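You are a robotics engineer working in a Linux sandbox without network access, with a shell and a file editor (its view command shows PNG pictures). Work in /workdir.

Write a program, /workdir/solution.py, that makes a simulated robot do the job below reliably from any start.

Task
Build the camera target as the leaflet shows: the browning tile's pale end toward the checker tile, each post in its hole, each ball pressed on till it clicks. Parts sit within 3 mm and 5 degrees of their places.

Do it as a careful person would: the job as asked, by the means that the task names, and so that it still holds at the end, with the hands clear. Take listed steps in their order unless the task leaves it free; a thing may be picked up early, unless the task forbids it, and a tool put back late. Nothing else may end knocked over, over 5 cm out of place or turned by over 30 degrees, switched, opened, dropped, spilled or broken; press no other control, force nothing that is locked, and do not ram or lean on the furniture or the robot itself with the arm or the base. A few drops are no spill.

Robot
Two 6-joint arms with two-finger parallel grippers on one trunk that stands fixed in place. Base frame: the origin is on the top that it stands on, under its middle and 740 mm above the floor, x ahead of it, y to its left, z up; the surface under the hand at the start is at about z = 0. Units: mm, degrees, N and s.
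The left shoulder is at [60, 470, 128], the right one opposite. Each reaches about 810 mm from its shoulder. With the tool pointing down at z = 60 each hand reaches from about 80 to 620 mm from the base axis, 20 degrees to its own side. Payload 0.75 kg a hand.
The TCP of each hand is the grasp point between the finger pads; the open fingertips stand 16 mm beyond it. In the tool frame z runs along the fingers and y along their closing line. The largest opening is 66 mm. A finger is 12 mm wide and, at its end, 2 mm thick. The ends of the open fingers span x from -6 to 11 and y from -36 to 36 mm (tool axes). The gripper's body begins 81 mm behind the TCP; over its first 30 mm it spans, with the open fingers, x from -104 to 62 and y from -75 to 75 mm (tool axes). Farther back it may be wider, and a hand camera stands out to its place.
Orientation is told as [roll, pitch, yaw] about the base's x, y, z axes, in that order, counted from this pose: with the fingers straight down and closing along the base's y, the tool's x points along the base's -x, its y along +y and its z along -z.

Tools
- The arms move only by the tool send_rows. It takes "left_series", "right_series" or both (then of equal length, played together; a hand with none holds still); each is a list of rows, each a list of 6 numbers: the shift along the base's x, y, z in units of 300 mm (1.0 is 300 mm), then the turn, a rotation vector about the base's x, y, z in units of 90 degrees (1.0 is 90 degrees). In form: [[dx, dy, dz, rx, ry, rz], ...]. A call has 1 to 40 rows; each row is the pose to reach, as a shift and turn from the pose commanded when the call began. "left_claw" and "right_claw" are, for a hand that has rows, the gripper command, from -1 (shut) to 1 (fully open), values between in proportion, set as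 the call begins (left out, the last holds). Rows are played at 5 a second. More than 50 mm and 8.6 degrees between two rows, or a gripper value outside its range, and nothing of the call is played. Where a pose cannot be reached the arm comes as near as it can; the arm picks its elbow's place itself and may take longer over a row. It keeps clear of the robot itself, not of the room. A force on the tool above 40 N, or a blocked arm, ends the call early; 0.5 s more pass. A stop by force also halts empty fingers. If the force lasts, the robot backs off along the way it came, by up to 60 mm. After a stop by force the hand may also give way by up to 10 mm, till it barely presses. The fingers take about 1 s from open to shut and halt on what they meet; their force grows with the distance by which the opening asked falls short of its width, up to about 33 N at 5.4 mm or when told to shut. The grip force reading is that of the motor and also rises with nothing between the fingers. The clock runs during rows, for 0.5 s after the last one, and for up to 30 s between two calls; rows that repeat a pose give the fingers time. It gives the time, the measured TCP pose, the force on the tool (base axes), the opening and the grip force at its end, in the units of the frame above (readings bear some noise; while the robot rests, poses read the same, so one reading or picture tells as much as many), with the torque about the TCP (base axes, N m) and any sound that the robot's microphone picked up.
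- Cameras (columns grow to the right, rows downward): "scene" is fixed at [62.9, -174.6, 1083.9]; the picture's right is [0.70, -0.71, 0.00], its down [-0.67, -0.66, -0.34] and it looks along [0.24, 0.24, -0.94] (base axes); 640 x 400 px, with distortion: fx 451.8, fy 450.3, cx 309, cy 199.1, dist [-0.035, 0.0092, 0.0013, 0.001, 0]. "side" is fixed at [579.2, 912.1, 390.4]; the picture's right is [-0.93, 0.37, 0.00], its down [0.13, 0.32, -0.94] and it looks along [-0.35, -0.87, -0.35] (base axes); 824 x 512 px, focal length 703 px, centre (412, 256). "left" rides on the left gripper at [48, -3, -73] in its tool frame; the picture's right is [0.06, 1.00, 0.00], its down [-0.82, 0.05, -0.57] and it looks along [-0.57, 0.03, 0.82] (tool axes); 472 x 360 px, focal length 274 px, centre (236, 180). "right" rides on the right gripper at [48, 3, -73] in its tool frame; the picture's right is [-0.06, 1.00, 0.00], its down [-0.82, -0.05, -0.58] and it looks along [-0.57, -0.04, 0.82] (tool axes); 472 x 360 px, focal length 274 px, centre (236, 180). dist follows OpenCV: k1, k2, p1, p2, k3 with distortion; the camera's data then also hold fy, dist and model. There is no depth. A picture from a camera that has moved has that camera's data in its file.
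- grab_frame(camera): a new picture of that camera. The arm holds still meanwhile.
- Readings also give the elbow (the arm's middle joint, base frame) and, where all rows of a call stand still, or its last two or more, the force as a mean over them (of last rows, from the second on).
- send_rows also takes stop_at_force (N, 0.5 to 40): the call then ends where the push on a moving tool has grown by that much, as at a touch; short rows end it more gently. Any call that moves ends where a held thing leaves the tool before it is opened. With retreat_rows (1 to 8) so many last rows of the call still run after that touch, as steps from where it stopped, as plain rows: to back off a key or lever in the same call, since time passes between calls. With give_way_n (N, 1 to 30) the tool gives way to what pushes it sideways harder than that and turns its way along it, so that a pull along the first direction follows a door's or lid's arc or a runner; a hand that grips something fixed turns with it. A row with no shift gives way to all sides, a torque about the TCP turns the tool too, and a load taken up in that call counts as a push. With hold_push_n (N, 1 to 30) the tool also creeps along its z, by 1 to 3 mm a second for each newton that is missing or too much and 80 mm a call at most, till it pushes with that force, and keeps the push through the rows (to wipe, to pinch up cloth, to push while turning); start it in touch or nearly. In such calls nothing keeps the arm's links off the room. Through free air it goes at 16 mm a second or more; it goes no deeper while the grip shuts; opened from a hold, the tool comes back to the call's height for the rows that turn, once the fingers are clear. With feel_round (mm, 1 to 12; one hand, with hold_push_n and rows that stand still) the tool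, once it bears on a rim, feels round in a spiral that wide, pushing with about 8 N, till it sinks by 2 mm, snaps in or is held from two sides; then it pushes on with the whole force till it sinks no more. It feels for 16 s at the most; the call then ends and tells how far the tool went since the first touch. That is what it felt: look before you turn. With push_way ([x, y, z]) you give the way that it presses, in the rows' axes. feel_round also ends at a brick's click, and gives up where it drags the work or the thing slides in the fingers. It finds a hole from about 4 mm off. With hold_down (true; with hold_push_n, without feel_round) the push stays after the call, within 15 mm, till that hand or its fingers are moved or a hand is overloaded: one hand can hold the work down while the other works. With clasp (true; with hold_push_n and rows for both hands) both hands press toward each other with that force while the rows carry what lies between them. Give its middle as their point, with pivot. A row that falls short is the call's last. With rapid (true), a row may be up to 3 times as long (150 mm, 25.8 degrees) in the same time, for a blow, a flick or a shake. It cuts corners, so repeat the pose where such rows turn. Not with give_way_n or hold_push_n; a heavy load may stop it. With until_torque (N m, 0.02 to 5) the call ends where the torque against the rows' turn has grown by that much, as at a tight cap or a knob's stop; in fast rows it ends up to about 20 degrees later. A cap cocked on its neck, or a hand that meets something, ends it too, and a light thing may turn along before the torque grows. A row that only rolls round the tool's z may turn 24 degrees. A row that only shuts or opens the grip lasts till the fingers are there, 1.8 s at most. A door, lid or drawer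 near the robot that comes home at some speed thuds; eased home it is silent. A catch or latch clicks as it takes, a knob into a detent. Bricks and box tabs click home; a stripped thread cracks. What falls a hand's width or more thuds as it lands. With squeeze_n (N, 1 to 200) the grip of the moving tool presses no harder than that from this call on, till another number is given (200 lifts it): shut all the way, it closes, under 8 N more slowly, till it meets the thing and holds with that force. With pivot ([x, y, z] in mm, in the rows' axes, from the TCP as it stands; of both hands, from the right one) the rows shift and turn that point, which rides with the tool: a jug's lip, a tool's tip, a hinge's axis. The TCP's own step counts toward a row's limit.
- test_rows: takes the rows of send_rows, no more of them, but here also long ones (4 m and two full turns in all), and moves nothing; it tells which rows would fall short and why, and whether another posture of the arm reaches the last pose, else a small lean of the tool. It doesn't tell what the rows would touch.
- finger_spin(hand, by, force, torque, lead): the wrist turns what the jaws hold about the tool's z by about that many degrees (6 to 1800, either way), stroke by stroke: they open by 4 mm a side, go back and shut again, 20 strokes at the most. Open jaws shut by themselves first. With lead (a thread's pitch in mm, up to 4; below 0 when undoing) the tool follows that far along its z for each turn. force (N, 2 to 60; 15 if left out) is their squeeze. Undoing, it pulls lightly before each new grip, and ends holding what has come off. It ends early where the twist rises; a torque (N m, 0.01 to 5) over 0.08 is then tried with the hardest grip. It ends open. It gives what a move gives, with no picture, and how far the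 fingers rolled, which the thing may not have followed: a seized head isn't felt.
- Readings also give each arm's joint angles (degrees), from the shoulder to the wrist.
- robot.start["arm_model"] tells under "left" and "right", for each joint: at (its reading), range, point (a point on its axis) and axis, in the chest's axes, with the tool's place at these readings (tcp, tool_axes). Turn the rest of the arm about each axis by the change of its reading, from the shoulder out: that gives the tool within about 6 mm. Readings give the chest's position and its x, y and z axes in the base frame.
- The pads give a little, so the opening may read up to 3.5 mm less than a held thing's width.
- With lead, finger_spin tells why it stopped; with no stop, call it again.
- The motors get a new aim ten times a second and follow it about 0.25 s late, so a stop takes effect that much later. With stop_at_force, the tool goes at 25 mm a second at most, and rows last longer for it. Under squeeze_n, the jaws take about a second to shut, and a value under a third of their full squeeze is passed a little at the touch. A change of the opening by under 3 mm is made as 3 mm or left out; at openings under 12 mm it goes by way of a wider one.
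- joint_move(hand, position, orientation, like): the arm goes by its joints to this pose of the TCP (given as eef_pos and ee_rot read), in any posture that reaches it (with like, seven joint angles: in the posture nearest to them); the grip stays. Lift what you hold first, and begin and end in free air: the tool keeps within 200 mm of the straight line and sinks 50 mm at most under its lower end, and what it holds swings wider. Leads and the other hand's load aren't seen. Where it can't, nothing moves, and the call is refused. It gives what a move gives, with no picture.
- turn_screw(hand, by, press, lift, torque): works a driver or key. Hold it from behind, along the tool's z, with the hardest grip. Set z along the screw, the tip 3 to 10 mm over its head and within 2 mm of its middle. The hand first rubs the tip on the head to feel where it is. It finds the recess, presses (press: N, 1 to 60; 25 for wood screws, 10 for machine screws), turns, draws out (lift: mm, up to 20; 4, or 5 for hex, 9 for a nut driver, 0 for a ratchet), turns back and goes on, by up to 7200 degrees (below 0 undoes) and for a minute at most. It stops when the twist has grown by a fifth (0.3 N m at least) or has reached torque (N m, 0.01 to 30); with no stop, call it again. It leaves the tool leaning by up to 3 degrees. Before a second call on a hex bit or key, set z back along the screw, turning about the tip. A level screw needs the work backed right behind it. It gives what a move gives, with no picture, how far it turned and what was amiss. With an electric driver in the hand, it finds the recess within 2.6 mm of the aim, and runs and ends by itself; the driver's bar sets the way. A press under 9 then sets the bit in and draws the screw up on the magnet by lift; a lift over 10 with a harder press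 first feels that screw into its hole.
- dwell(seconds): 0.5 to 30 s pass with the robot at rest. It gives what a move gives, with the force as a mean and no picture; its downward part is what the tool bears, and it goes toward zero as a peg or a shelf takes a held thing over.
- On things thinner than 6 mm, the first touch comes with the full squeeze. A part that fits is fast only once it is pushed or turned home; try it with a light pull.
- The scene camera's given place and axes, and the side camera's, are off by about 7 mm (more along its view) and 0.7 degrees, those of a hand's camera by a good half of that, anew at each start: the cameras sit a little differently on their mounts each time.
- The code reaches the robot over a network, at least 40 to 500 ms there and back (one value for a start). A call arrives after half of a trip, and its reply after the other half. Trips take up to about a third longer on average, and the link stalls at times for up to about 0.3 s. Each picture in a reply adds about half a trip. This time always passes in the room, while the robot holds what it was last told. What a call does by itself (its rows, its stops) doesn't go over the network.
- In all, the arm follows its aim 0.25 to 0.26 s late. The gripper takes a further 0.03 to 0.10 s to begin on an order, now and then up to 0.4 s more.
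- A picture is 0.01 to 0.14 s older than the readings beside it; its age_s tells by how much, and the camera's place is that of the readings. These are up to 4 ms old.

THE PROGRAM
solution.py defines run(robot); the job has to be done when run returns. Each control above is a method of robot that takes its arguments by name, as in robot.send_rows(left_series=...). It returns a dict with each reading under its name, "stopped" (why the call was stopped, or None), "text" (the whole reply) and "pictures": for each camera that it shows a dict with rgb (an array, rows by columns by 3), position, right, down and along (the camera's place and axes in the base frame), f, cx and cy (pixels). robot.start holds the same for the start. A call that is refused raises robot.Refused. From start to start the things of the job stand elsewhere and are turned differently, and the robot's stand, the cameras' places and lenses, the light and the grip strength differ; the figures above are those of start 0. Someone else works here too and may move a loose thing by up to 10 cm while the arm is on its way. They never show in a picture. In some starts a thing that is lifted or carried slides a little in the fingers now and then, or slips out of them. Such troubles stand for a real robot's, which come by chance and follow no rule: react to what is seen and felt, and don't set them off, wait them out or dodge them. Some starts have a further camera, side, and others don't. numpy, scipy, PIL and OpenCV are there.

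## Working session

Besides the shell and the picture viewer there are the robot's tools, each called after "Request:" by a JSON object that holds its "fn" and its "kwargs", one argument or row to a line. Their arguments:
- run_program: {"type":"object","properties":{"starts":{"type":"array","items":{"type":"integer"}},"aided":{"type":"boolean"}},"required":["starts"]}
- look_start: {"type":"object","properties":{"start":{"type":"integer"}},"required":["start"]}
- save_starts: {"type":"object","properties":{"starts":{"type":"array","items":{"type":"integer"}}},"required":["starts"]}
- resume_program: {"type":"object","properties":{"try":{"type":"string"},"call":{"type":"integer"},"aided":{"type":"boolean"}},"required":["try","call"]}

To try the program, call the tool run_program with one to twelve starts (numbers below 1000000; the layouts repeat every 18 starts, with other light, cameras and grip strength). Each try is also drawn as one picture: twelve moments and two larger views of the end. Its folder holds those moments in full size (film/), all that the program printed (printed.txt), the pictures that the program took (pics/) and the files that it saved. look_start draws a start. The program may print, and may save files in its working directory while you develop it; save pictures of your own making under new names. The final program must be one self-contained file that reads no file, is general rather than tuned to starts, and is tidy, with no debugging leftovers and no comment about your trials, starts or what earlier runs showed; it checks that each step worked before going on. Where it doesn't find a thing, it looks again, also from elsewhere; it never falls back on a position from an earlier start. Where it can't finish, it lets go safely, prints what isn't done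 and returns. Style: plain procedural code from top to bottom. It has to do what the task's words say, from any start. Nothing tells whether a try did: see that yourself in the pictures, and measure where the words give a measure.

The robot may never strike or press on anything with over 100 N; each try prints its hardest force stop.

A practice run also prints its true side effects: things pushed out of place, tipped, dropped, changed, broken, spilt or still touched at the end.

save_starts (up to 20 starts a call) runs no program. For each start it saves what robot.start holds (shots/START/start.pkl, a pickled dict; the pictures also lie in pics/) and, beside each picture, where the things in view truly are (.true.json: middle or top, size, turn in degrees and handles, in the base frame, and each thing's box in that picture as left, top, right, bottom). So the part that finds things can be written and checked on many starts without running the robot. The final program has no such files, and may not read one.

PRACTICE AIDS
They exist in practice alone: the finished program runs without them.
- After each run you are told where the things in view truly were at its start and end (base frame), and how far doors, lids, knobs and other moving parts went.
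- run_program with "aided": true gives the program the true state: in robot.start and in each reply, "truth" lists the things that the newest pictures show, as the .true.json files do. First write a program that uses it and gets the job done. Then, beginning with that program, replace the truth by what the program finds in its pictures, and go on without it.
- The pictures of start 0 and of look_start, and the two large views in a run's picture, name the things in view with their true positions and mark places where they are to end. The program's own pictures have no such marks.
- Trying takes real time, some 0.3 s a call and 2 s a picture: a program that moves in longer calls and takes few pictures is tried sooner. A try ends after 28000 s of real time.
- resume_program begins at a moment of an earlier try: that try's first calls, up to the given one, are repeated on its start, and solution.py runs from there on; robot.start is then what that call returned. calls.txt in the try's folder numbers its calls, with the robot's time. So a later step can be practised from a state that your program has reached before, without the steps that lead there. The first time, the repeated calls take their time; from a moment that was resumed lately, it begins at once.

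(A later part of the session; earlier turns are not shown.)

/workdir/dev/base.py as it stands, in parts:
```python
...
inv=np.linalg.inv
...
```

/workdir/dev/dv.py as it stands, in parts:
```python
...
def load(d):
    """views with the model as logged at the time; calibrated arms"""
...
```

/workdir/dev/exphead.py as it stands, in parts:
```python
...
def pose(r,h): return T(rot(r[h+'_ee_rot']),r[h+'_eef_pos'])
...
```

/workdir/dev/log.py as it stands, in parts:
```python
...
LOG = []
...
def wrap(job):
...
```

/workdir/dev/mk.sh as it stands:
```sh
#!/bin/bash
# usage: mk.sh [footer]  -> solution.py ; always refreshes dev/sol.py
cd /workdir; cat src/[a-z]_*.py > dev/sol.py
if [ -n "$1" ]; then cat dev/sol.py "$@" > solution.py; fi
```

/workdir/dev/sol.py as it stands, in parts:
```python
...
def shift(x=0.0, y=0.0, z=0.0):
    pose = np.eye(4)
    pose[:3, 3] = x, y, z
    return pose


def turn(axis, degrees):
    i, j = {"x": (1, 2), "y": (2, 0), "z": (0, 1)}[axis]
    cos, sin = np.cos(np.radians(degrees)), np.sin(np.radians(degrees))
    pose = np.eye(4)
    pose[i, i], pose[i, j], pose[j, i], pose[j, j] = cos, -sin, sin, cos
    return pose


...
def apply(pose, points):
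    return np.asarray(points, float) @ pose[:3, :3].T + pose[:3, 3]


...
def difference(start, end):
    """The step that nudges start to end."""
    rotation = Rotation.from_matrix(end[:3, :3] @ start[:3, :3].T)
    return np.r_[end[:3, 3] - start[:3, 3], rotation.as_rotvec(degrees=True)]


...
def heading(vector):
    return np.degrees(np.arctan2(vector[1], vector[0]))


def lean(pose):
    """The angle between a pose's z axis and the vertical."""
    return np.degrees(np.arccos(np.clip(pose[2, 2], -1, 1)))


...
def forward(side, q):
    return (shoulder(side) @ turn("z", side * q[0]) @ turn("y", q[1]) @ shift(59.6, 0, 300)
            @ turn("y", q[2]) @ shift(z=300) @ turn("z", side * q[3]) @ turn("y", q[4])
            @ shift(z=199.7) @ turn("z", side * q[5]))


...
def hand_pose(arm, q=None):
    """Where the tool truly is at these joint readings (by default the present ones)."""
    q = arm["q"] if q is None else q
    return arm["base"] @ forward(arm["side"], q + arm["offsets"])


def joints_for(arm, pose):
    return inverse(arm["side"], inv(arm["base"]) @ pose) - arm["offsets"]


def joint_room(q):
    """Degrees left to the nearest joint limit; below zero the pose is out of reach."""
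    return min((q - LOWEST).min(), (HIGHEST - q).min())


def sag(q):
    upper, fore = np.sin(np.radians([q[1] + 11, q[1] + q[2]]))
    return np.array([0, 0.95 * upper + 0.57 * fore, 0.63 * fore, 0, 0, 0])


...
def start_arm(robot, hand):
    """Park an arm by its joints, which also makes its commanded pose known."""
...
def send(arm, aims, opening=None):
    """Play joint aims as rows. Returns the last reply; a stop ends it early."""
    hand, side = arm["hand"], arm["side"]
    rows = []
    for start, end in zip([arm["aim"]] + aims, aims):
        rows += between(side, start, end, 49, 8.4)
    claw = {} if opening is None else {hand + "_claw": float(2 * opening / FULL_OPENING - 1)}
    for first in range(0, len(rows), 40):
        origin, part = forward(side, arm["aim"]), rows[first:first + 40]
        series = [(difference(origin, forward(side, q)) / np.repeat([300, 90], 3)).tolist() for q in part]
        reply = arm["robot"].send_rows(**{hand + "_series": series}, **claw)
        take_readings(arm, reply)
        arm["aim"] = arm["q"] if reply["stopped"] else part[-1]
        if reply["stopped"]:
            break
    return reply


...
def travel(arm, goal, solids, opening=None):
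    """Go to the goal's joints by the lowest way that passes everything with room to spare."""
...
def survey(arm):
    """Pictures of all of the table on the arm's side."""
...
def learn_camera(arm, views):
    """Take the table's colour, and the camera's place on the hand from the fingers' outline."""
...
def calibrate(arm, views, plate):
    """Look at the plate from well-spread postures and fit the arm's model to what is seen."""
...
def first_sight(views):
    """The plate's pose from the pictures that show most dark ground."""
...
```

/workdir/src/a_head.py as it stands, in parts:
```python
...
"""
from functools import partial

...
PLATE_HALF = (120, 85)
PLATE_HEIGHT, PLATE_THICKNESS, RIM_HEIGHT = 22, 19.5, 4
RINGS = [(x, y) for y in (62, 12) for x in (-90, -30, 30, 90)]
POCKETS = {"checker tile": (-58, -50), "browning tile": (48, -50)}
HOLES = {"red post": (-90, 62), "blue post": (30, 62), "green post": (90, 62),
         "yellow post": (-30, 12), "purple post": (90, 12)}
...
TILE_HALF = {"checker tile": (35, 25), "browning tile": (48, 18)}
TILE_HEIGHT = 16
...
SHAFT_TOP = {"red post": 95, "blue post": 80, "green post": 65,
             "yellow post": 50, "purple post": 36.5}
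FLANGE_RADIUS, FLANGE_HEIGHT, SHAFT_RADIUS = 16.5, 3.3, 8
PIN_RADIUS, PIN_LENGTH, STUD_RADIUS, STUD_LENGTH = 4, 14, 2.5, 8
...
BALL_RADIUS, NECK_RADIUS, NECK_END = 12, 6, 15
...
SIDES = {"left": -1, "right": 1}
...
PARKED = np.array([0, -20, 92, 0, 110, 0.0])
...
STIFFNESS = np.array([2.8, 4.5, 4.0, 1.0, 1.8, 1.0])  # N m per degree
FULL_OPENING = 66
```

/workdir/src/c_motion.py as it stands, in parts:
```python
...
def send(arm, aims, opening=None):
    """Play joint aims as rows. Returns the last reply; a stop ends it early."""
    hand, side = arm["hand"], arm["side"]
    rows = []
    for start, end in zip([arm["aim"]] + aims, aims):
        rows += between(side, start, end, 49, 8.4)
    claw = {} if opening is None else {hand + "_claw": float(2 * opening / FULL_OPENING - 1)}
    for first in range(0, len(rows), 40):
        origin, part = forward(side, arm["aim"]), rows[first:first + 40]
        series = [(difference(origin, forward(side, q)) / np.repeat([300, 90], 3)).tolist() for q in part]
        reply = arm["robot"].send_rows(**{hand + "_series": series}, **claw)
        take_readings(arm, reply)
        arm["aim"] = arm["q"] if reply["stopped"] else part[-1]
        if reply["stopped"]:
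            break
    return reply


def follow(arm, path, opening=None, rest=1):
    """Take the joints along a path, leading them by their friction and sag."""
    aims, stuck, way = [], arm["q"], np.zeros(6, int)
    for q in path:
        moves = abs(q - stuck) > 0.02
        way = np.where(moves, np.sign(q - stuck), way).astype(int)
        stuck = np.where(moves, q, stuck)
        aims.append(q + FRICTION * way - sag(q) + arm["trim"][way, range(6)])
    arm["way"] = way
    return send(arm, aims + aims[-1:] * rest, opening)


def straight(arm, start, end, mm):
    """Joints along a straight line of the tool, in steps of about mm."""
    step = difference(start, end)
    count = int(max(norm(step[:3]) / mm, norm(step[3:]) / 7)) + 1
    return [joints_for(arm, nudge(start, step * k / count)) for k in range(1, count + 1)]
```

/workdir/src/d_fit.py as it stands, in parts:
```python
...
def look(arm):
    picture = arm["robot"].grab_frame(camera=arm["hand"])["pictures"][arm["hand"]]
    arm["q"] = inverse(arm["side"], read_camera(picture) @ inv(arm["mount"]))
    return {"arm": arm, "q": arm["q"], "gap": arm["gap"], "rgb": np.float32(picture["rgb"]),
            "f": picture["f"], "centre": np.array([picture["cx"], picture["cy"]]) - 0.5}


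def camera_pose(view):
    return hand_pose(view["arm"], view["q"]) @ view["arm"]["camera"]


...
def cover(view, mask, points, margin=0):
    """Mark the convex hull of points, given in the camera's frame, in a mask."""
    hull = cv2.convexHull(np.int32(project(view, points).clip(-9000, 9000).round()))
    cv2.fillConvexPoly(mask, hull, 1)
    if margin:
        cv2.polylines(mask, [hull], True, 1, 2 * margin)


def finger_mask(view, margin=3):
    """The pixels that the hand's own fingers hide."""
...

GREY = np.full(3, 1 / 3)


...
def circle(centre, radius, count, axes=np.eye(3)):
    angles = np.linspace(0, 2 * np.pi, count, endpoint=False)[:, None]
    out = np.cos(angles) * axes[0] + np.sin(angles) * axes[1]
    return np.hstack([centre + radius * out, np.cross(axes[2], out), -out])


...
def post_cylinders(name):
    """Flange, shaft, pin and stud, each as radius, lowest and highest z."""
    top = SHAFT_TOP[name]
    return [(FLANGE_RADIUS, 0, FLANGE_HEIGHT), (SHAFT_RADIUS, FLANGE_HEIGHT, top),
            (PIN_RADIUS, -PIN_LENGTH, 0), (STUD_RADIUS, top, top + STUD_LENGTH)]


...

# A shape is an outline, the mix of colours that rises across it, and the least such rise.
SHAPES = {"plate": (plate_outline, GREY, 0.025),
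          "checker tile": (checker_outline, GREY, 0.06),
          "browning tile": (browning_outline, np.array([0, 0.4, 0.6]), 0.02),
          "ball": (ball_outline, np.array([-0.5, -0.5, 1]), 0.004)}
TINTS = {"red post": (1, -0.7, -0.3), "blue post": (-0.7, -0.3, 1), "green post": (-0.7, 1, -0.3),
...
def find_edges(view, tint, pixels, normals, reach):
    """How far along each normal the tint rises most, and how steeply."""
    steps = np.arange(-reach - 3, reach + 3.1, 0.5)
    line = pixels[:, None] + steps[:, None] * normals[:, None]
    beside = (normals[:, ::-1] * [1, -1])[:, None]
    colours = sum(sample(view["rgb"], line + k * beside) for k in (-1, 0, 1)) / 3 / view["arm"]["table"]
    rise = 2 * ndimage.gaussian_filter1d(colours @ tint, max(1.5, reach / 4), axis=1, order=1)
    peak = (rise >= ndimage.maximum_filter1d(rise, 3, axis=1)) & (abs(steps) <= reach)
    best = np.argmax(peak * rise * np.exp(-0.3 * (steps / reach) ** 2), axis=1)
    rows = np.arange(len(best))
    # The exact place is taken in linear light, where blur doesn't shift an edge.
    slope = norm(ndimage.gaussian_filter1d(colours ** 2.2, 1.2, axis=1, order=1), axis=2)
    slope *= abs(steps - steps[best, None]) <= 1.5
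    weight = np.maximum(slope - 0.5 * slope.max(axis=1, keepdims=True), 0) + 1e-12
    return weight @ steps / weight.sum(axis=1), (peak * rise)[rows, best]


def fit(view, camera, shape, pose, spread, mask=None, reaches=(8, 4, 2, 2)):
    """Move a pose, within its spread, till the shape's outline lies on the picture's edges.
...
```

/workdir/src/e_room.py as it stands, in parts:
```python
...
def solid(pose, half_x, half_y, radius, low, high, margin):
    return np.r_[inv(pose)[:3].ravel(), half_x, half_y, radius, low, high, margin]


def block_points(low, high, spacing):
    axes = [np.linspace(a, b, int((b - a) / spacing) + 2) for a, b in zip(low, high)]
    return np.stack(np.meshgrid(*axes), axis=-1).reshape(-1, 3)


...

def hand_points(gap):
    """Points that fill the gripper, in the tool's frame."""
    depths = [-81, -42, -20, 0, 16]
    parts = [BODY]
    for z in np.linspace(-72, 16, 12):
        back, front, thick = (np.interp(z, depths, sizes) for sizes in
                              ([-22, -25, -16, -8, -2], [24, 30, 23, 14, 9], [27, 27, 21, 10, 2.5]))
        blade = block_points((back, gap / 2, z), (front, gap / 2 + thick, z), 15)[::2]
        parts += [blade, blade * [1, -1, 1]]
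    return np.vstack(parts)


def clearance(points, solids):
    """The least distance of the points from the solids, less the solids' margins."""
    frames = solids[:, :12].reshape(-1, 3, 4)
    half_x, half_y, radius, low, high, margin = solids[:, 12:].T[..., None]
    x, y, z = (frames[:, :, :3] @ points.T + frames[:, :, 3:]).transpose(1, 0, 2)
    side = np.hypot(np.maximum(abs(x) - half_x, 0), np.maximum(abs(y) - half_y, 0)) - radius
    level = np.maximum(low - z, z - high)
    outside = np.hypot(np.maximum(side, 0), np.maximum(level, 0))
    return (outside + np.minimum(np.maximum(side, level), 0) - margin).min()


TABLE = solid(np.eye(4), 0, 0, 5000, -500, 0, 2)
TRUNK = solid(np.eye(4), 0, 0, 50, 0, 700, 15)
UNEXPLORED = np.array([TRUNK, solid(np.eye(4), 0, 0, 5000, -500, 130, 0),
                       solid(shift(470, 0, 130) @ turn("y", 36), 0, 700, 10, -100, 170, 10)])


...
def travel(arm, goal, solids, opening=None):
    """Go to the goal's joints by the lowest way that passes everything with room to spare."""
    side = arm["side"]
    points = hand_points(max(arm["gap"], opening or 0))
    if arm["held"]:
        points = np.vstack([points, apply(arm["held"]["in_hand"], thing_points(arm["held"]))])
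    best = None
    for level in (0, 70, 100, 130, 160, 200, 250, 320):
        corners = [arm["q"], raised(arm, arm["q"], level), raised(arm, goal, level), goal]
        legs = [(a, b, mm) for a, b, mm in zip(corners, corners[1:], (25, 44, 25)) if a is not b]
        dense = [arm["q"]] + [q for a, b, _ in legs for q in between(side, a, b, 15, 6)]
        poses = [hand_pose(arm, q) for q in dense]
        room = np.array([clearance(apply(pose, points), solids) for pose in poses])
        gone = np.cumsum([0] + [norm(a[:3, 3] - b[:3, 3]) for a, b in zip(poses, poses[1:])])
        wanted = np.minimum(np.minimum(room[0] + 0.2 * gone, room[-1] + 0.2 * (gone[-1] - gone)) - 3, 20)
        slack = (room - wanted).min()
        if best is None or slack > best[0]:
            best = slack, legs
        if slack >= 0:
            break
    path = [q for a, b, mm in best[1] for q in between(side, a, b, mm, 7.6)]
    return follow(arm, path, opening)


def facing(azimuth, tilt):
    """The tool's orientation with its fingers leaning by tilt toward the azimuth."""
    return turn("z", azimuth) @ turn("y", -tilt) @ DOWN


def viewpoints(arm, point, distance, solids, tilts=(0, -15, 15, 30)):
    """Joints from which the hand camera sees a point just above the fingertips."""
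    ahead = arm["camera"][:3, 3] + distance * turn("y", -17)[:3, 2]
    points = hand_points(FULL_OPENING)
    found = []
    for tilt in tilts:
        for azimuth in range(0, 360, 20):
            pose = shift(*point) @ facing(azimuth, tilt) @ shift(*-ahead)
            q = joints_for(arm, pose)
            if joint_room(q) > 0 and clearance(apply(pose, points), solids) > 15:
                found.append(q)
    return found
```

```bash
cd /workdir && python3 tmp/g1.py | grep -E "brown|check" | cut -c1-70 | paste - - ; python3 - <<'E'
import sys;sys.path.insert(0,'dev')
from dv import *
L=pickle.load(open('runs/010_start41/log.pkl','rb'))
for e in L:
    if e['k']=='send_rows' and e['n'] in (113,123): print(e['n'],list(e['r'].keys())[-12:],repr(e['r']['text'][-560:]),'\n')
E
```

```text
41 r checke 0 m 1.00 s 1.00 rms 0.33 [ 0.5  1.  -2.2  0.1  0.1  0.2] s	41 r checke 0 m 0.93 s 1.00 rms 0.34 [ 0.6  1.1 -1.1 -0.1  0.2  0.1] s
41 r checke 0 m 0.99 s 1.00 rms 0.33 [ 1.1  1.  -1.8  0.2 -0.   0.3] s	41 r browni 0 m 1.00 s 0.88 rms 0.11 [ 2.3  0.7 -1.7  0.2  0.2  0.7] s
41 r browni 0 m 0.95 s 1.00 rms 0.28 [ 2.4 -0.1 -1.3 -0.2 -0.   0.6] s	41 r browni 0 m 1.00 s 1.00 rms 0.15 [ 2.   1.1 -1.7  0.4  0.2  0.8] s
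49 r checke 0 m 0.94 s 1.00 rms 0.43 [-0.2 -0.4 -0.3 -0.3  0.5  0.3] s	49 r checke 0 m 1.00 s 1.00 rms 0.24 [ 0.1  0.1 -1.  -0.2 -0.1  0.3] s
49 r checke 0 m 1.00 s 1.00 rms 0.27 [ 0.3  0.1 -0.7 -0.2 -0.1  0.3] s	49 r browni 0 m 1.00 s 0.98 rms 0.20 [-0.8  0.3 -0.1 -0.3 -0.1  0.5] s
49 r browni 0 m 0.99 s 0.87 rms 0.16 [-1.   0.8 -0.6  0.2 -0.   0.4] s	49 r browni 0 m 1.00 s 1.00 rms 0.22 [-1.   0.8 -0.2 -0.2  0.3  0.1] s
50 r checke 0 m 0.98 s 1.00 rms 0.24 [ 0.1  0.4 -1.6  0.8  0.2  0.2] s	50 r checke 0 m 0.96 s 1.00 rms 0.23 [-0.3  0.3 -1.2  0.8  0.2  0.2] s
50 r checke 0 m 0.99 s 1.00 rms 0.20 [-0.5 -0.1 -2.   0.8  0.   0.3] s	50 r browni 0 m 1.00 s 0.98 rms 0.20 [ 0.5  0.1 -3.1 -0.8 -0.7  0.3] s
50 r browni 0 m 0.97 s 1.00 rms 0.29 [ 0.6  0.2 -3.5  0.  -0.1  0.2] s	50 r browni 0 m 1.00 s 0.85 rms 0.12 [ 0.6 -0.3 -3.5  1.   0.4  0.1] s
113 ['right_force', 'right_ft_torque', 'right_grip_width', 'right_grasp_force', 'right_joint angles', 'right_elbow', 'right hand out of reach, approached as far as the arm can', "right joints allow a turn about the tool's z of", 'chest position', 'chest axes', 'truth', 'pictures'] "7, 81.0]\nright_ee_rot: [-2.1, 1.5, 156.9]\nright_force: [1.2, 1.4, 1.6]\nright_ft_torque: [-0.12, 0.04, 0.13]\nright_grip_width: 65.9\nright_grasp_force: 0.0\nright_joint angles: [46.4, -34.5, 0.0, 149.8, -0.8, 62.2, -110.3]\nright_elbow: [-23.1, -556.9, 409.1]\nright hand out of reach, approached as far as the arm can: row 8 (row 8: the arm would meet the robot's body; short by 2.0 mm and 7.0 degrees)\nright joints allow a turn about the tool's z of: [20.0, -60.0]\nchest position: [-0.1, 0.0, 127.9]\nchest axes: [[1.0, 0.0, 0.0], [0.0, 1.0, 0.0], [0.0, 0.0, 1.0]]" 

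123 ['right_ft_torque', 'right_grip_width', 'right_grasp_force', 'right_joint angles', 'right_elbow', "right joints allow a turn about the tool's z of", 'chest position', 'chest axes', 'stops so far', 'stopped in row 14 (right hand)', 'truth', 'pictures'] " -0.1]\nright_ft_torque: [-0.27, 0.07, -0.05]\nright_grip_width: 65.9\nright_grasp_force: 0.0\nright_joint angles: [60.1, -7.8, 0.0, 144.8, -27.2, 32.7, -60.8]\nright_elbow: [69.2, -454.1, 433.1]\nright joints allow a turn about the tool's z of: [230.0, -110.0]\nchest position: [-0.1, 0.0, 127.9]\nchest axes: [[1.0, 0.0001, 0.0], [-0.0001, 1.0, 0.0], [0.0, 0.0, 1.0]]\nstops so far: 1, the hardest at 61 N\nstopped in row 14 (right hand): the force on the tool passed its limit at 61 N (the readings are from after the stop); the commanded pose is now the measured one" 
```

```bash
cd /workdir && cat > dev/ed.py <<'E'
def sub(f,a,b):
    s=open('/workdir/'+f).read();assert s.count(a)>=1,(f,a);open('/workdir/'+f,'w').write(s.replace(a,b))
E
python3 - <<'E'
import sys;sys.path.insert(0,'dev')
from ed import sub
sub('src/a_head.py','= 22, 19.5, 4','= 23, 19.5, 4')
sub('src/a_head.py','FULL_OPENING = 66\n','''FULL_OPENING = 66


class Setback(Exception):
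    """A step didn't go as planned."""
''')
sub('src/c_motion.py','''        arm["aim"] = arm["q"] if reply["stopped"] else part[-1]
        if reply["stopped"]:
            break
    return reply''','''        trouble = reply["stopped"] or ("out of reach" in reply["text"] and "a pose was out of reach")
        arm["aim"] = arm["q"] if trouble else part[-1]
        if trouble:
            raise Setback(f"the {hand} arm stopped: {trouble}")
    return reply''')
sub('src/c_motion.py','Returns the last reply; a stop ends it early.','Returns the last reply.')
sub('src/c_motion.py','''def follow(arm, path, opening=None, rest=1):
    """Take the joints along a path, leading them by their friction and sag."""
    aims, stuck, way = [], arm["q"], np.zeros(6, int)
    for q in path:
        moves = abs(q - stuck) > 0.02''','''def follow(arm, path, opening=None, rest=1):
    """Take the joints along a path, leading them by their friction and sag."""
    aims, stuck, way = [], arm["q"], np.zeros(6, int)
    for q in path:
        moves = abs(q - stuck) > 0.04''')
open('src/c_motion.py','a').write('''

def settle(arm, pose, tolerance, tries=5):
    """Bring the tool to a nearby pose, learning each joint's lag from what it misses."""
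    for _ in range(tries):
        follow(arm, straight(arm, hand_pose(arm), pose, 6))
        arm["trim"][arm["way"], range(6)] += (joints_for(arm, pose) - arm["q"]).clip(-0.4, 0.4) * abs(arm["way"])
        miss = difference(hand_pose(arm), pose)
        if norm(miss * [1, 1, 0.5, 0.6, 0.6, 0.6]) < tolerance:
            break
''')
sub('src/c_motion.py','def straight(arm, start, end, mm):','def straight(arm, start, end, mm):')
sub('src/e_room.py','''    side = np.hypot(np.maximum(abs(x) - half_x, 0), np.maximum(abs(y) - half_y, 0)) - radius
    level = np.maximum(low - z, z - high)
    outside = np.hypot(np.maximum(side, 0), np.maximum(level, 0))
    return (outside + np.minimum(np.maximum(side, level), 0) - margin).min()
''','''    side = corner_distance(abs(x) - half_x, abs(y) - half_y) - radius
    return (corner_distance(side, np.maximum(low - z, z - high)) - margin).min()
''')
sub('src/e_room.py','''def clearance(points, solids):''','''def corner_distance(a, b):
    return np.hypot(np.maximum(a, 0), np.maximum(b, 0)) + np.minimum(np.maximum(a, b), 0)


def clearance(points, solids):''')
sub('src/e_room.py','''TRUNK = solid(np.eye(4), 0, 0, 50, 0, 700, 15)
UNEXPLORED = np.array([TRUNK, solid(np.eye(4), 0, 0, 5000, -500, 130, 0),
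                       solid(shift(470, 0, 130) @ turn("y", 36), 0, 700, 10, -100, 170, 10)])
''','''UNEXPLORED = np.array([solid(np.eye(4), 0, 0, 5000, -500, 130, 0),
                       solid(shift(470, 0, 130) @ turn("y", 36), 0, 700, 10, -100, 170, 10)])
ROBOT = np.array([solid(np.eye(4), 0, 0, 30, 0, 75, 25), solid(turn("y", -13), 0, 0, 25, 0, 900, 15)]
                 + [solid(shift(60, y), 6, 6, 94, 0, 76, 14) for y in (-470, 470)])


def room_at(arm, q, points, solids):
    """The clearance of the hand, given by its points, from the solids and the robot itself."""
    return min(clearance(apply(hand_pose(arm, q), points), solids),
               clearance(apply(forward(arm["side"], q), points), ROBOT))
''')
sub('src/e_room.py','room = np.array([clearance(apply(pose, points), solids) for pose in poses])','room = np.array([room_at(arm, q, points, solids) for q in dense])')
sub('src/e_room.py','clearance(apply(pose, points), solids) > 15','room_at(arm, q, points, solids) > 15')
E
cat > src/g_things.py <<'E'


# ---------------------------------------------------------------- parts and grasps
# A thing is a dict with a name and a pose; a part that is in its place has "done" set.

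def bodies(name):
    """A thing's bulk as rounded boxes: half sizes in x and y, radius, lowest and highest z."""
    if name in HOLES:
        return [(0, 0, *cylinder) for cylinder in post_cylinders(name)]
    if name in TILE_HALF:
        return [(*TILE_HALF[name], 0, -TILE_HEIGHT, 0)]
    return {"ball": [(0, 0, BALL_RADIUS, -BALL_RADIUS, BALL_RADIUS), (0, 0, NECK_RADIUS, -NECK_END, 0)],
            "plate": [(*PLATE_HALF, 0, -PLATE_HEIGHT, RIM_HEIGHT)],
            "block": [(125, 30, 0, -20, 0)],
            "strip": [(120, 20, 0, -8, 5)]}[name]


def body_points(half_x, half_y, radius, low, high):
    if not radius:
        return block_points((-half_x, -half_y, low), (half_x, half_y, high), 17)
    return np.vstack([circle((0, 0, z), radius, 12)[:, :3]
                      for z in np.linspace(low, high, int((high - low) / 20) + 2)])


def thing_points(thing):
    return np.vstack([body_points(*body) for body in bodies(thing["name"])])


def solids_of(things):
    """The table and the things as solids; a post that stands loose gets a wider berth."""
    solids = [TABLE]
    for thing in things:
        if thing["name"] == "leaflet":
            solids += [solid(thing["pose"] @ shift(0, -97) @ turn("x", -36), 210, 0, 5, 0, 330, 8),
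                       solid(thing["pose"] @ shift(0, 125), 2000, 0, 20, 0, 900, 8)]
            continue
        loose = not thing.get("done") and thing["name"] != "plate"
        solids += [solid(thing["pose"], *body, 2 * loose + 3 * (loose and thing["name"] in HOLES))
                   for body in bodies(thing["name"])]
    return np.array(solids)


def width_of(name):
    if name in TILE_HALF:
        return 2 * TILE_HALF[name][1]
    return 2 * (SHAFT_RADIUS if name in HOLES else BALL_RADIUS)


def grasps_of(name):
    """Ways to hold a part, as pairs of the tool's pose in the part's frame and a cost."""
    if name in TILE_HALF:
        return [(shift(z=5 * abs(np.sin(np.radians(tilt))) - 9) @ facing(azimuth, tilt) @ shift(-3.5, 0, -16),
                 abs(tilt) / 10) for tilt in (0, 15, -15, 30, -30) for azimuth in (0, 180)]
    pad = shift(-3.5, 0, -9)
    if name == "ball":
        return [(facing(0, tilt) @ pad, abs(tilt) / 10) for tilt in (0, 15, -15, 30, 45, -45)]
    grasps = []
    for tilt in (0, 15, 30, 45, 60, -45):
        lowest = max(20, SHAFT_TOP[name] + STUD_LENGTH - 50 / np.cos(np.radians(tilt)))
        heights = np.arange(lowest, SHAFT_TOP[name] - 9, 15)[:3]
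        grasps += [(shift(z=height) @ facing(0, tilt) @ pad, abs(tilt - 20) / 20 + height / 25 + 2 * (tilt < 0))
                   for height in heights]
    return grasps


def spins_of(name):
    """The turns about a part's z axis that leave it looking the same."""
    return {"checker tile": [0, 180], "browning tile": [0]}.get(name, range(0, 360, 15))


def rate_pose(arm, tool, retreats, points, solids):
    """The cost of a tool pose together with the poses it is reached from; None if it won't do."""
    postures = [joints_for(arm, pose) for pose in [tool] + retreats]
    reach = min(joint_room(q) for q in postures)
    if reach < 0 or abs(tool[2, 1]) > 0.12 or max(abs(q - postures[0]).max() for q in postures) > 40:
        return None
    spare = min(room_at(arm, q, points, solids[2:]) for q in postures)
    if spare < 0 or clearance(apply(tool, points), solids[:2]) < -1:
        return None
    q = postures[0]
    return 12 / (reach + 2) + 20 / (spare + 2) + abs(q[3]) / 40 + abs(q[5]) / 200 + (max(90 - q[2], 0) / 35) ** 2


def best_pose(arm, name, pose, grasp, solids, picking):
    """The cheapest turn of a grasp about a part at a pose, as cost and spin; None if none will do."""
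    points = hand_points(min(width_of(name) + (24 if picking else 12), FULL_OPENING))
    rated = []
    for spin in spins_of(name):
        tool = pose @ turn("z", spin) @ grasp
        retreats = [tool @ shift(z=-25), tool @ shift(z=-50), shift(z=35) @ tool]
        cost = rate_pose(arm, tool, retreats, points, solids)
        if cost is not None:
            rated.append((cost, spin))
    return min(rated, default=None)


def plan_move(arms, thing, goal, things):
    """The cheapest arm, grasp and spins that take a part to a goal; None if there are none."""
    name, plans = thing["name"], []
    solids = solids_of([other for other in things if other is not thing])
    for arm in arms:
        for grasp, cost in grasps_of(name):
            take = best_pose(arm, name, thing["pose"], grasp, solids, True)
            give = take and best_pose(arm, name, goal, grasp, solids, False)
            if give:
                plans.append({"cost": cost + take[0] + give[0], "arm": arm, "grasp": grasp,
                              "take": take[1], "give": give[1]})
    return min(plans, key=lambda plan: plan["cost"], default=None)


def upright(name, pose):
    """The same pose of a round part, with its y axis level."""
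    if name in TILE_HALF:
        return pose
    azimuth = heading(pose[:2, 2]) if lean(pose) > 20 else 0
    swing = turn("z", heading(pose[:2, 2]))
    return shift(*pose[:3, 3]) @ swing @ turn("y", lean(pose)) @ inv(swing) @ turn("z", azimuth)


def place_of(name, plate):
    if name in POCKETS:
        return plate @ shift(*POCKETS[name], TILE_HEIGHT)
    return plate @ shift(*HOLES[name])


def ball_seat(post):
    return post["pose"] @ shift(z=SHAFT_TOP[post["name"]] + NECK_END)
E
cat >> dev/dv.py <<'E'
exec(open('/workdir/dev/tru.py').read())
E
cat > dev/tru.py <<'E'

def true_thing(t):
    n=t['name'];P=shift(*t['centre'])@turn('z',t['yaw'])
    n={'marker ball':'ball','target plate':'plate','post block':'block','peg strip':'strip'}.get(n,n)
    if n in HOLES:
        if t['tilt']: P=P@turn('z',-90)@turn('y',t['tilt'])
        P=upright(n,P@shift(z=14-t['size'][2]/2))
    elif n in TILE_HALF: P=P@shift(z=8)
    elif n=='ball': P=shift(*t['centre'])@shift(z=1)
    elif n=='leaflet': P[2,3]=0
    else: P[2,3]={'plate':PLATE_HEIGHT,'block':20,'strip':8}[n]
    return {'name':n,'pose':P}
def true_things(T):
    return sorted([true_thing(t) for t in T],key=lambda t:t['name']!='plate')
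E
dev/mk.sh; python3 - <<'E'
import sys;sys.path.insert(0,'dev')
from dv import *
D=pickle.load(open('tmp/g1.pkl','rb'))
for v,C,n,P,m,mt,t in D:
    if t['tilt']: print(n,t['yaw'],t['tilt'],heading(P[:2,2]).round(0),lean(P).round(0),mt)
E
```

```text
red post 29.0 95 -60.0 96.0 0.9358974358974359
red post 29.0 95 -61.0 96.0 0.934640522875817
red post 29.0 95 -60.0 96.0 0.9281045751633987
red post -42.0 95 -132.0 95.0 0.9662162162162162
red post -42.0 95 -132.0 95.0 0.9869281045751634
red post -42.0 95 -132.0 95.0 0.9868421052631579
purple post -72.0 104 -175.0 106.0 0.9504950495049505
purple post -72.0 104 -175.0 105.0 0.9893617021276596
purple post -72.0 104 -176.0 105.0 0.9473684210526315
red post -168.0 95 101.0 93.0 0.8397435897435898
red post -168.0 95 102.0 92.0 0.9907407407407407
red post -168.0 95 102.0 94.0 0.9741935483870968
```

```bash
cd /workdir && cat > tmp/p1.py <<'E'
import sys;sys.path.insert(0,'dev')
from dv import *
arms=[{"hand":h,"side":SIDES[h],"base":np.eye(4),"offsets":np.zeros(6)} for h in SIDES]
def tilt(g): return int(round(np.degrees(np.arctan2(np.hypot(*g[:2,2])*np.sign(-g[2,0]),-g[2,2]))))
for i in range(18):
    T={}
    for f in glob.glob(f'shots/{i}/pics/*.true.json'):
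        for t in json.load(open(f))['things']: T[(t['name'],tuple(t['centre']))]=t
    things=true_things(T.values());plate=things[0]['pose'];s=f'{i}:';t0=time.time()
    for n in list(POCKETS)+list(HOLES):
        th=next(t for t in things if t['name']==n);g=place_of(n,plate);p=plan_move(arms,th,g,things)
        s+=f" {n[:2]}"+(f"[{p['arm']['hand'][0]}{tilt(p['grasp'])} {p['cost']:.0f}]" if p else ' NONE')
        th.update(pose=g,done=True)
    for n in HOLES:
        g=ball_seat(next(t for t in things if t['name']==n))
        P=[(plan_move(arms,b,g,things),b) for b in things if b['name']=='ball' and not b.get('done')]
        P=[x for x in P if x[0]]
        if not P: s+=' o NONE';continue
        p,b=min(P,key=lambda x:x[0]['cost']);b.update(pose=g,done=True)
        s+=f" o[{p['arm']['hand'][0]}{tilt(p['grasp'])} {p['cost']:.0f}]"
    print(s,'%.0fs'%(time.time()-t0),flush=True)
E
timeout 560 python3 tmp/p1.py
```

```text
0: ch[l-15 6] br[r15 6] re NONE bl[l15 3] gr[l0 4] ye[l0 4] pu[l0 5] o[l0 4] o[l15 5] o[r15 7] o[r-45 11] o[r-15 6] 95s
1: ch[r-30 10] br[r0 4] re NONE bl[l15 4] gr NONE ye[l0 4] pu[l0 6] o[l0 3] o[l0 3] o[r15 5] o[l15 5] o[r0 5] 113s
2: ch[r0 3] br[r0 2] re[l60 9] bl[l30 7] gr[r15 4] ye[l15 5] pu[l30 8] o[l15 5] o[r0 4] o[r0 3] o[r15 5] o[r0 3] 113s
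3: ch[r15 5] br[r0 2] re[l60 11] bl[l30 6] gr[l45 9] ye[l15 4] pu[l30 5] o[l0 4] o[r15 6] o[r0 4] o[r15 6] o[l30 10] 92s
4: ch[r15 5] br[r0 2] re[l60 12] bl[r15 4] gr[r30 7] ye[l15 4] pu[l30 6] o[l15 4] o[r15 6] o[r0 4] o[r-15 7] o[r0 7] 130s
```

```bash
cd /workdir && python3 - <<'E'
import sys;sys.path.insert(0,'dev')
from ed import sub
s=open('src/g_things.py').read()
a=s.index('def rate_pose');b=s.index('def upright')
s=s[:a]+'''def strain(q):
    """A cost that grows as a posture gets stretched, twisted or near a limit."""
    if joint_room(q) < 0:
        return np.inf
    return 12 / (joint_room(q) + 2) + abs(q[3]) / 40 + abs(q[5]) / 200 + (max(90 - q[2], 0) / 35) ** 2


def crowding(arm, tool, points, solids):
    """A cost that grows as the hand comes near things at a tool pose and on the way there."""
    q, spare = joints_for(arm, tool), 20
    if clearance(apply(tool, points), solids[:2]) < -1:
        return np.inf
    for pose in (tool, tool @ shift(z=-25), tool @ shift(z=-50), shift(z=35) @ tool):
        passed = joints_for(arm, pose)
        spare = min(spare, room_at(arm, passed, points, solids[2:]))
        if spare < 0 or joint_room(passed) < 0 or abs(passed - q).max() > 40:
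            return np.inf
    return 20 / (spare + 2) - 20 / 22


def best_spin(arm, name, pose, grasp, solids, slack, budget=np.inf):
    """The cheapest turn of a grasp about a part at a pose, as cost and spin (None if none will do)."""
    points = hand_points(min(width_of(name) + slack, FULL_OPENING))
    tools = {spin: pose @ turn("z", spin) @ grasp for spin in spins_of(name)}
    best = budget, None
    for cost, spin in sorted((strain(joints_for(arm, tool)), spin) for spin, tool in tools.items()
                             if abs(tool[2, 1]) < 0.12):
        if cost < best[0]:
            cost += crowding(arm, tools[spin], points, solids)
        if cost < best[0]:
            best = cost, spin
    return best


def plan_move(arms, thing, goal, things, budget=np.inf):
    """The cheapest arm, grasp and spins that take a part to a goal; None if there are none."""
    name, plan = thing["name"], None
    solids = solids_of([other for other in things if other is not thing])
    for grasp, cost in sorted(grasps_of(name), key=lambda pair: pair[1]):
        for arm in arms:
            taking, take = best_spin(arm, name, thing["pose"], grasp, solids, 24, budget - cost)
            if take is None:
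                continue
            giving, give = best_spin(arm, name, goal, grasp, solids, 12, budget - cost - taking)
            if give is not None:
                budget = cost + taking + giving
                plan = {"cost": budget, "arm": arm, "thing": thing, "goal": goal,
                        "grasp": grasp, "take": take, "give": give}
    return plan


'''+s[b:]
open('src/g_things.py','w').write(s)
sub('src/e_room.py','''def clearance(points, solids):
    """The least distance of the points from the solids, less the solids' margins."""
    frames''','''def distances(points, solids):
    """Each point's distance from each solid, less the solid's margin."""
    frames''')
sub('src/e_room.py','''    return (corner_distance(side, np.maximum(low - z, z - high)) - margin).min()
''','''    return corner_distance(side, np.maximum(low - z, z - high)) - margin


def clearance(points, solids):
    """The least distance between points and solids; all beyond 40 mm counts the same."""
    middle = points.mean(axis=0, keepdims=True)
    near = distances(middle, solids)[:, 0] < norm(points - middle, axis=1).max() + 40
    return distances(points, solids[near]).min(initial=40)
''')
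sub('src/e_room.py','return np.hypot(np.maximum(a, 0), np.maximum(b, 0)) + np.minimum(np.maximum(a, b), 0)','return np.sqrt(np.maximum(a, 0) ** 2 + np.maximum(b, 0) ** 2) + np.minimum(np.maximum(a, b), 0)')
sub('src/e_room.py','''    axes = [np.linspace(a, b, int((b - a) / spacing) + 2) for a, b in zip(low, high)]
    return np.stack(np.meshgrid(*axes), axis=-1).reshape(-1, 3)
''','''    """Points on the surface of a box."""
    axes = [np.linspace(a, b, int((b - a) / spacing) + 2) for a, b in zip(low, high)]
    points = np.stack(np.meshgrid(*axes), axis=-1).reshape(-1, 3)
    return points[((points == low) | (points == high)).any(axis=1)]
''')
sub('src/e_room.py','def hand_points(gap):\n    """Points that fill the gripper','@cache\ndef hand_points(gap):\n    """Points on the gripper')
sub('src/a_head.py','import partial','import cache, partial')
E
dev/mk.sh; cat > tmp/p1.py <<'E'
import sys;sys.path.insert(0,'dev')
from dv import *
arms=[{"hand":h,"side":SIDES[h],"base":np.eye(4),"offsets":np.zeros(6)} for h in SIDES]
def tilt(g): return int(round(np.degrees(np.arctan2(np.hypot(*g[:2,2])*np.sign(-g[2,0]),-g[2,2]))))
def layout(i):
    T={}
    for f in glob.glob(f'shots/{i}/pics/*.true.json'):
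        for t in json.load(open(f))['things']: T[(t['name'],tuple(t['centre']))]=t
    return true_things(T.values())
if __name__=='__main__':
  for i in map(int,sys.argv[1:]):
    things=layout(i);plate=things[0]['pose'];s=f'{i}:';t0=time.time()
    for grp in (POCKETS,HOLES,'b'):
        while 1:
            if grp=='b': J=[(b,ball_seat(p),p) for p in things if p['name'] in HOLES and not p.get('ball') for b in things if b['name']=='ball' and not b.get('done')]
            else: J=[(t,place_of(t['name'],plate),None) for t in things if t['name'] in grp and not t.get('done')]
            if not J: break
            J.sort(key=lambda j:SHAFT_TOP.get((j[2] or j[0])['name'],0))
            for th,g,post in J:
                p=plan_move(arms,th,g,things)
                if p: break
            else: th,g,post=J[0]
            s+=f" {(post or th)['name'][:2]}"+(f"[{p['arm']['hand'][0]}{tilt(p['grasp'])} {p['cost']:.0f}]" if p else ' NONE')
            th.update(pose=g,done=True)
            if post: post['ball']=1
    print(s,'%.0fs'%(time.time()-t0),flush=True)
E
(timeout 560 python3 tmp/p1.py 0 1 2 3 4 5 6 7 8 > tmp/o1 &  timeout 560 python3 tmp/p1.py 9 10 11 12 13 14 15 16 17 > tmp/o2; wait); cat tmp/o1 tmp/o2
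```

```text
0: ch[l15 5] br[r15 5] pu[l0 3] ye[l0 3] gr[l0 3] bl[l15 3] re[l60 8] pu[l0 2] ye[r45 9] gr[l15 4] bl[r30 8] re NONE 6s
1: ch[r-30 8] br[r0 3] pu[l0 4] ye[l0 3] bl[l15 3] gr NONE re NONE pu[l0 2] ye[l15 4] gr[l0 2] bl[r30 7] re[l30 6] 6s
2: ch[r0 2] br[r0 1] pu[l30 6] ye[l15 3] gr[r15 3] bl[l30 6] re[l60 7] pu[r0 1] ye[r0 3] gr[r0 1] bl[r0 2] re[r30 7] 4s
3: ch[r15 4] br[r0 1] pu[l30 4] ye[l15 2] gr[l30 6] bl[l15 4] re[l60 9] pu[r0 2] ye[r-15 5] gr[r30 7] bl[r15 4] re[r-45 8] 4s
4: ch[r15 4] br[r0 1] pu[l30 4] ye[l15 2] gr[r30 5] bl[r15 3] re[l60 10] pu[r-15 4] ye[r15 9] gr[r0 2] bl[r15 4] re[r-45 8] 7s
5: ch[r0 2] br NONE pu[l15 2] ye[l15 2] gr[l15 2] bl[l0 3] re NONE pu[r-45 9] ye[r15 4] gr[l30 7] bl[l15 4] re[r0 2] 6s
6: ch[r0 2] br[r0 2] pu[r15 3] ye[l15 3] gr[l30 6] bl[l15 4] re[l60 8] pu[r0 1] ye[r0 3] gr[r0 1] bl[r0 2] re[l15 3] 5s
7: ch[r30 9] br[r15 5] pu[l15 3] ye[l15 3] gr[l15 5] bl[l15 3] re NONE pu[r15 4] ye[r-45 9] gr[r30 6] bl[l15 4] re NONE 5s
8: ch[r0 1] br[r0 2] pu[l15 3] ye[l15 2] gr[l15 3] bl[l15 3] re[l60 7] pu[r-15 5] ye[r0 8] gr[r30 7] bl[r-15 6] re[r-15 5] 3s
9: ch[l0 3] br[r-30 6] pu[l15 2] ye[l0 2] gr[l15 3] bl[l15 3] re[l60 7] pu[r30 6] ye[l0 1] gr[l0 5] bl[l30 6] re NONE 7s
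10: br[r-15 5] ch NONE pu[l15 2] ye[l0 2] gr[l15 5] bl[l15 3] re[l60 6] pu[l0 3] ye[l0 2] gr[r30 7] bl[l30 6] re[l0 1] 5s
11: br[r15 5] ch NONE pu[l15 3] ye[l0 3] gr[l15 4] bl[l15 3] re[l60 7] pu[l0 3] ye[r45 10] gr[l30 6] bl[l15 3] re[l15 3] 6s
12: ch[r0 2] br[r-15 8] pu[l0 3] ye[l15 3] gr[l15 3] bl[l15 3] re[l60 9] pu[r-15 5] ye[r0 1] gr[r-15 5] bl[l0 3] re[r-15 3] 6s
13: ch[r0 3] br[r-15 4] ye[l15 3] gr[l30 4] bl[l15 4] pu NONE re NONE pu[r0 1] ye[r15 4] gr[r0 2] bl[r0 3] re[r30 7] 4s
14: ch[r0 1] br[r0 1] pu[l15 2] ye[l15 2] gr[l15 3] bl[l15 3] re[l60 9] pu[r-15 4] ye[l0 2] gr[r-15 5] bl[r-15 6] re[r0 9] 6s
15: ch[r15 6] br NONE pu[l15 2] ye[l15 2] gr[l15 3] bl[l15 3] re[l60 7] pu[l0 3] ye[r-15 5] gr[r45 10] bl[r30 6] re[r0 2] 4s
16: ch[r0 1] br[r0 1] pu[l60 9] ye[l0 4] gr[r15 3] bl[l15 3] re NONE pu[r-15 3] ye[r0 2] gr[r0 1] bl[r0 1] re[r-15 6] 4s
17: ch[r0 3] br[r0 1] pu[l30 6] ye[l30 6] gr[r30 4] bl[l30 5] re[l-45 15] pu[r0 1] ye[r-15 5] gr[r0 2] bl[r15 4] re[r30 8] 5s
```

```bash
cd /workdir && python3 - <<'E'
import sys;sys.path.insert(0,'dev')
from ed import sub
sub('src/d_fit.py','''    rise = 2 * ndimage.gaussian_filter1d(colours @ tint, max(1.5, reach / 4), axis=1, order=1)
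''','''    rise = 2 * ndimage.gaussian_filter1d(colours @ tint, max(1.5, reach / 4), axis=1, order=1)
    if tint.ndim == 2:
        rise = norm(rise, axis=2)
''')
sub('src/d_fit.py','''"ball": (ball_outline, np.array([-0.5, -0.5, 1]), 0.004)}''','''"ball": (ball_outline, np.c_[GREY, 3 * BLUISH], 0.015)}''')
sub('src/d_fit.py','GREY = np.full(3, 1 / 3)\n','GREY, BLUISH = np.full(3, 1 / 3), np.array([-0.5, -0.5, 1])\n')
sub('src/d_fit.py','# A shape is an outline, the mix of colours that rises across it, and the least such rise.','''# A shape is an outline, the mix of colours that rises across it, and the least such rise.
# With two mixes, a change of either in any direction counts.''')
E
cat > src/k_handle.py <<'E'


# ---------------------------------------------------------------- handling a part

def hidden(view, target, things):
    """The pixels where the fingers or other parts hide the target."""
    mask, arm = finger_mask(view), view["arm"]
    to_camera = inv(camera_pose(view))
    farthest = apply(to_camera @ target["pose"], thing_points(target))[:, 2].max()
    for thing in things:
        if thing is target or thing["name"] not in PARTS:
            continue
        pose = inv(arm["camera"]) @ thing["in_hand"] if thing is arm["held"] else to_camera @ thing["pose"]
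        for body in bodies(thing["name"]):
            points = apply(pose, body_points(*body))
            if 20 < points[:, 2].min() < farthest:
                cover(view, mask, points, 3)
    return mask


def refit(view, thing, things, spread, reaches=(16, 8, 4, 2, 2)):
    """Correct a thing's pose from a picture. Returns whether it was seen near there."""
    result = fit(view, camera_pose(view), SHAPES[thing["name"]], thing["pose"], spread,
                 hidden(view, thing, things), reaches)
    note("refit", thing, result)
    found = result["match"] > 0.6 and result["seen"] > 0.15
    if found:
        thing["pose"] = result["pose"]
    return found


def refit_held(view, spread):
    """Correct the held part's pose in the fingers from a picture."""
    thing = view["arm"]["held"]
    result = fit(view, view["arm"]["camera"], SHAPES[thing["name"]], thing["in_hand"], spread,
                 finger_mask(view), (16, 8, 4, 2, 2))
    note("held", dict(thing, pose=thing["in_hand"]), result)
    if result["match"] < 0.5:
        raise Setback(f"the {thing['name']} isn't in the fingers as it should be")
    thing["in_hand"] = result["pose"]


def grip(arm, opening):
    return send(arm, [arm["aim"]] * 5, opening)


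def pick(plan, things):
    arm, thing = plan["arm"], plan["thing"]
    name, tool = thing["name"], thing["pose"] @ turn("z", plan["take"]) @ plan["grasp"]
    travel(arm, joints_for(arm, tool @ shift(z=-50)), solids_of(things), min(width_of(name) + 24, FULL_OPENING))
    for back in (25, 0):
        if not refit(look(arm), thing, things, [5, 5, 3, 1, 1, 4]):
            raise Setback(f"the {name} isn't where it was")
        thing["pose"] = upright(name, thing["pose"])
        tool = thing["pose"] @ turn("z", plan["take"]) @ plan["grasp"]
        settle(arm, tool @ shift(z=-back), 0.7 + back / 20)
    grip(arm, 0)
    note("gap", arm)
    if abs(arm["gap"] - width_of(name) + 1.5) > 3.5:
        raise Setback(f"the fingers missed the {name}")
    arm["held"], thing["in_hand"] = thing, inv(hand_pose(arm)) @ thing["pose"]
    thing["in_hand"][1, 3] = 0
    follow(arm, straight(arm, hand_pose(arm), shift(z=35) @ hand_pose(arm), 12))
    refit_held(look(arm), [2, 0.5, 2, 1, 4, 1])


def aim_at(arm, goal, height=0):
    """The tool pose that holds the part at a height over a goal."""
    return goal @ shift(z=height) @ inv(arm["held"]["in_hand"])


def nearest_spin(name, goal, pose):
    """The goal turned about its axis to where it looks the same and is nearest to the pose."""
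    angle = heading((inv(goal) @ pose)[:2, 0])
    return goal @ turn("z", {"checker tile": 180 * round(angle / 180), "browning tile": 0}.get(name, angle))
E
cat > dev/x3.py <<'E'
PARTS=[*POCKETS,*HOLES,'ball']
def note(k,*a):
    if k in('refit','held'):
        t,r=a;print('  ',k,t['name'][:5],'m%.2f s%.2f'%(r['match'],r['seen']),difference(t['pose'],r['pose']));LOG.append(dict(k='fit',what=k,name=t['name'],prior=t['pose'].copy(),res=r))
    elif k=='gap': print('   gap',a[0]['gap'])
def setup(robot):
    arms = {h: start_arm(robot, h) for h in SIDES}; views = {}; plate = None
    for h, arm in arms.items():
        views[h] = survey(arm); learn_camera(arm, views[h])
        if plate is None: plate = first_sight(views[h])
        p = calibrate(arm, views[h], plate); arm['plate']=p
        travel(arm, PARKED, UNEXPLORED)
    robot.grab_frame(camera='scene')
    T = {(t['name'], tuple(t['centre'])): t for e in LOG if 'r' in e for t in e['r'].get('truth') or []}
    things=true_things(T.values())
    for h,a in arms.items():
        a['base']=things[0]['pose']@inv(a['plate'])@a['base']
        LOG.append(dict(k='cal', hand=h, plate=things[0]['pose'], model={k: a[k] for k in ('base', 'offsets', 'camera', 'table')}))
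    return list(arms.values()),things
def place(plan,things,post):
    arm,thing=plan['arm'],plan['thing'];name=thing['name'];plate=things[0]
    depth={'ball':STUD_LENGTH}.get(name,PIN_LENGTH if name in HOLES else RIM_HEIGHT)
    others=[t for t in things if t is not thing]
    tool=plan['goal']@turn('z',plan['give'])@plan['grasp']
    goal=nearest_spin(name,plan['goal'],tool@thing['in_hand'])
    travel(arm,joints_for(arm,aim_at(arm,goal,depth+30)),solids_of(others))
    for h in (12,4,4):
        v=look(arm);refit_held(v,[1,.5,1,1,3,1])
        refit(v,plate,things,[3,3,3,1,1,1] if h>4 else [1,1,1,.3,.3,.3])
        for t in things:
            if t.get('done'): t['pose']=plate['pose']@t['local']
        if post: refit(v,post,things,[.7,.7,.3,1,1,1],(8,4,2,2))
        goal=nearest_spin(name,ball_seat(post) if post else place_of(name,plate['pose']),hand_pose(arm)@thing['in_hand'])
        print('  at',(inv(goal)@hand_pose(arm)@thing['in_hand'])[:3,3])
        settle(arm,aim_at(arm,goal,depth+h),.4 if h==4 else 1)
    for h in list(range(depth+2,-1,-2))+([-2,-4,-6,-8,-10] if post else [-1,-2]):
        r=follow(arm,[joints_for(arm,aim_at(arm,goal,h))])
        print('  h',h,difference(goal,hand_pose(arm)@thing['in_hand']),r[arm['hand']+'_force'],arm['gap'],[l for l in r['text'].split('\n') if 'sound' in l or 'click' in l or 'hear' in l])
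        if 'click' in r['text']: break
    v=look(arm)
    follow(arm,[arm['q']]);thing['pose']=hand_pose(arm)@thing['in_hand'];arm['held']=None
    grip(arm,min(width_of(name)+12,66))
    follow(arm,straight(arm,hand_pose(arm),hand_pose(arm)@shift(z=-50),12))
    v=look(arm);refit(v,plate,things,[1,1,1,.3,.3,.3]);thing['pose']=goal;refit(v,thing,things,[2,2,2,3,3,3])
    thing['done']=True;thing['local']=inv(plate['pose'])@goal
    print(' truth',[(t['centre'],t['tilt']) for t in robot_.truth if norm(np.array(t['centre'][:2])-goal[:2,3])<25])
def job(robot):
    global robot_;robot_=robot
    arms,things=setup(robot);plate=things[0];last=None
    for grp in (POCKETS,HOLES,'b'):
        while 1:
            if grp=='b': J=[(b,ball_seat(p),p) for p in things if p['name'] in HOLES and p.get('done') and not p.get('ball') for b in things if b['name']=='ball' and not b.get('done')]
            else: J=[(t,place_of(t['name'],plate['pose']),None) for t in things if t['name'] in grp and not t.get('done')]
            J.sort(key=lambda j:SHAFT_TOP.get((j[2] or j[0])['name'],0));p=None
            for th,g,post in J:
                p=plan_move(arms,th,g,things)
                if p: break
            if not p: break
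            if last and last is not p['arm']: travel(last,PARKED,solids_of(things))
            last=p['arm'];print(th['name'],last['hand'],lean(p['grasp']).round(),robot.n,robot.clock)
            pick(p,things);place(p,things,post)
            if post: post['ball']=1
    travel(last,PARKED,solids_of(things))
run = wrap(job)
E
dev/mk.sh dev/log.py dev/tru.py dev/x3.py; python3 -c "import solution"; python3 tmp/g1.py | grep ball | cut -c1-60 | paste - -
```

```text
41 r ball 0 m 0.96 s 1.00 rms 0.33 [ 1.5 -0.6 -2.   0.  -0. 	41 r ball 0 m 1.00 s 1.00 rms 0.15 [ 1.9 -0.3 -0.4 -0.   0. 
41 r ball 0 m 0.92 s 1.00 rms 0.41 [ 2.3 -1.  -1.7  0.  -0. 	49 r ball 0 m 1.00 s 1.00 rms 0.21 [ 0.1 -0.4  0.4  0.   0. 
49 r ball 0 m 0.98 s 1.00 rms 0.31 [ 0.2 -0.3  0.6 -0.   0. 	49 r ball 0 m 0.85 s 1.00 rms 0.51 [ 1.2  0.6 -2.3 -0.   0. 
49 r ball 0 m 0.88 s 1.00 rms 0.39 [-0.6  0.6  0.6  0.  -0. 	49 r ball 0 m 0.90 s 1.00 rms 0.37 [-0.2  0.5  0.9  0.  -0. 
49 r ball 0 m 1.00 s 1.00 rms 0.24 [-0.3  0.8  0.8  0.   0. 	50 l ball 0 m 0.81 s 1.00 rms 0.48 [ 0.3  0.4  0.6  0.  -0. 
50 l ball 0 m 0.94 s 1.00 rms 0.37 [ 0.2  0.3  0.5  0.  -0. 	50 l ball 0 m 0.94 s 1.00 rms 0.35 [ 0.2 -0.3  1.2 -0.   0. 
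50 r ball 0 m 0.88 s 1.00 rms 0.38 [ 0.5 -0.  -5.   0.   0. 	50 r ball 0 m 0.96 s 1.00 rms 0.31 [ 0.9 -0.3 -4.8  0.   0. 
50 r ball 0 m 0.83 s 1.00 rms 0.46 [ 1.1 -0.3 -3.9 -0.  -0. 	
```

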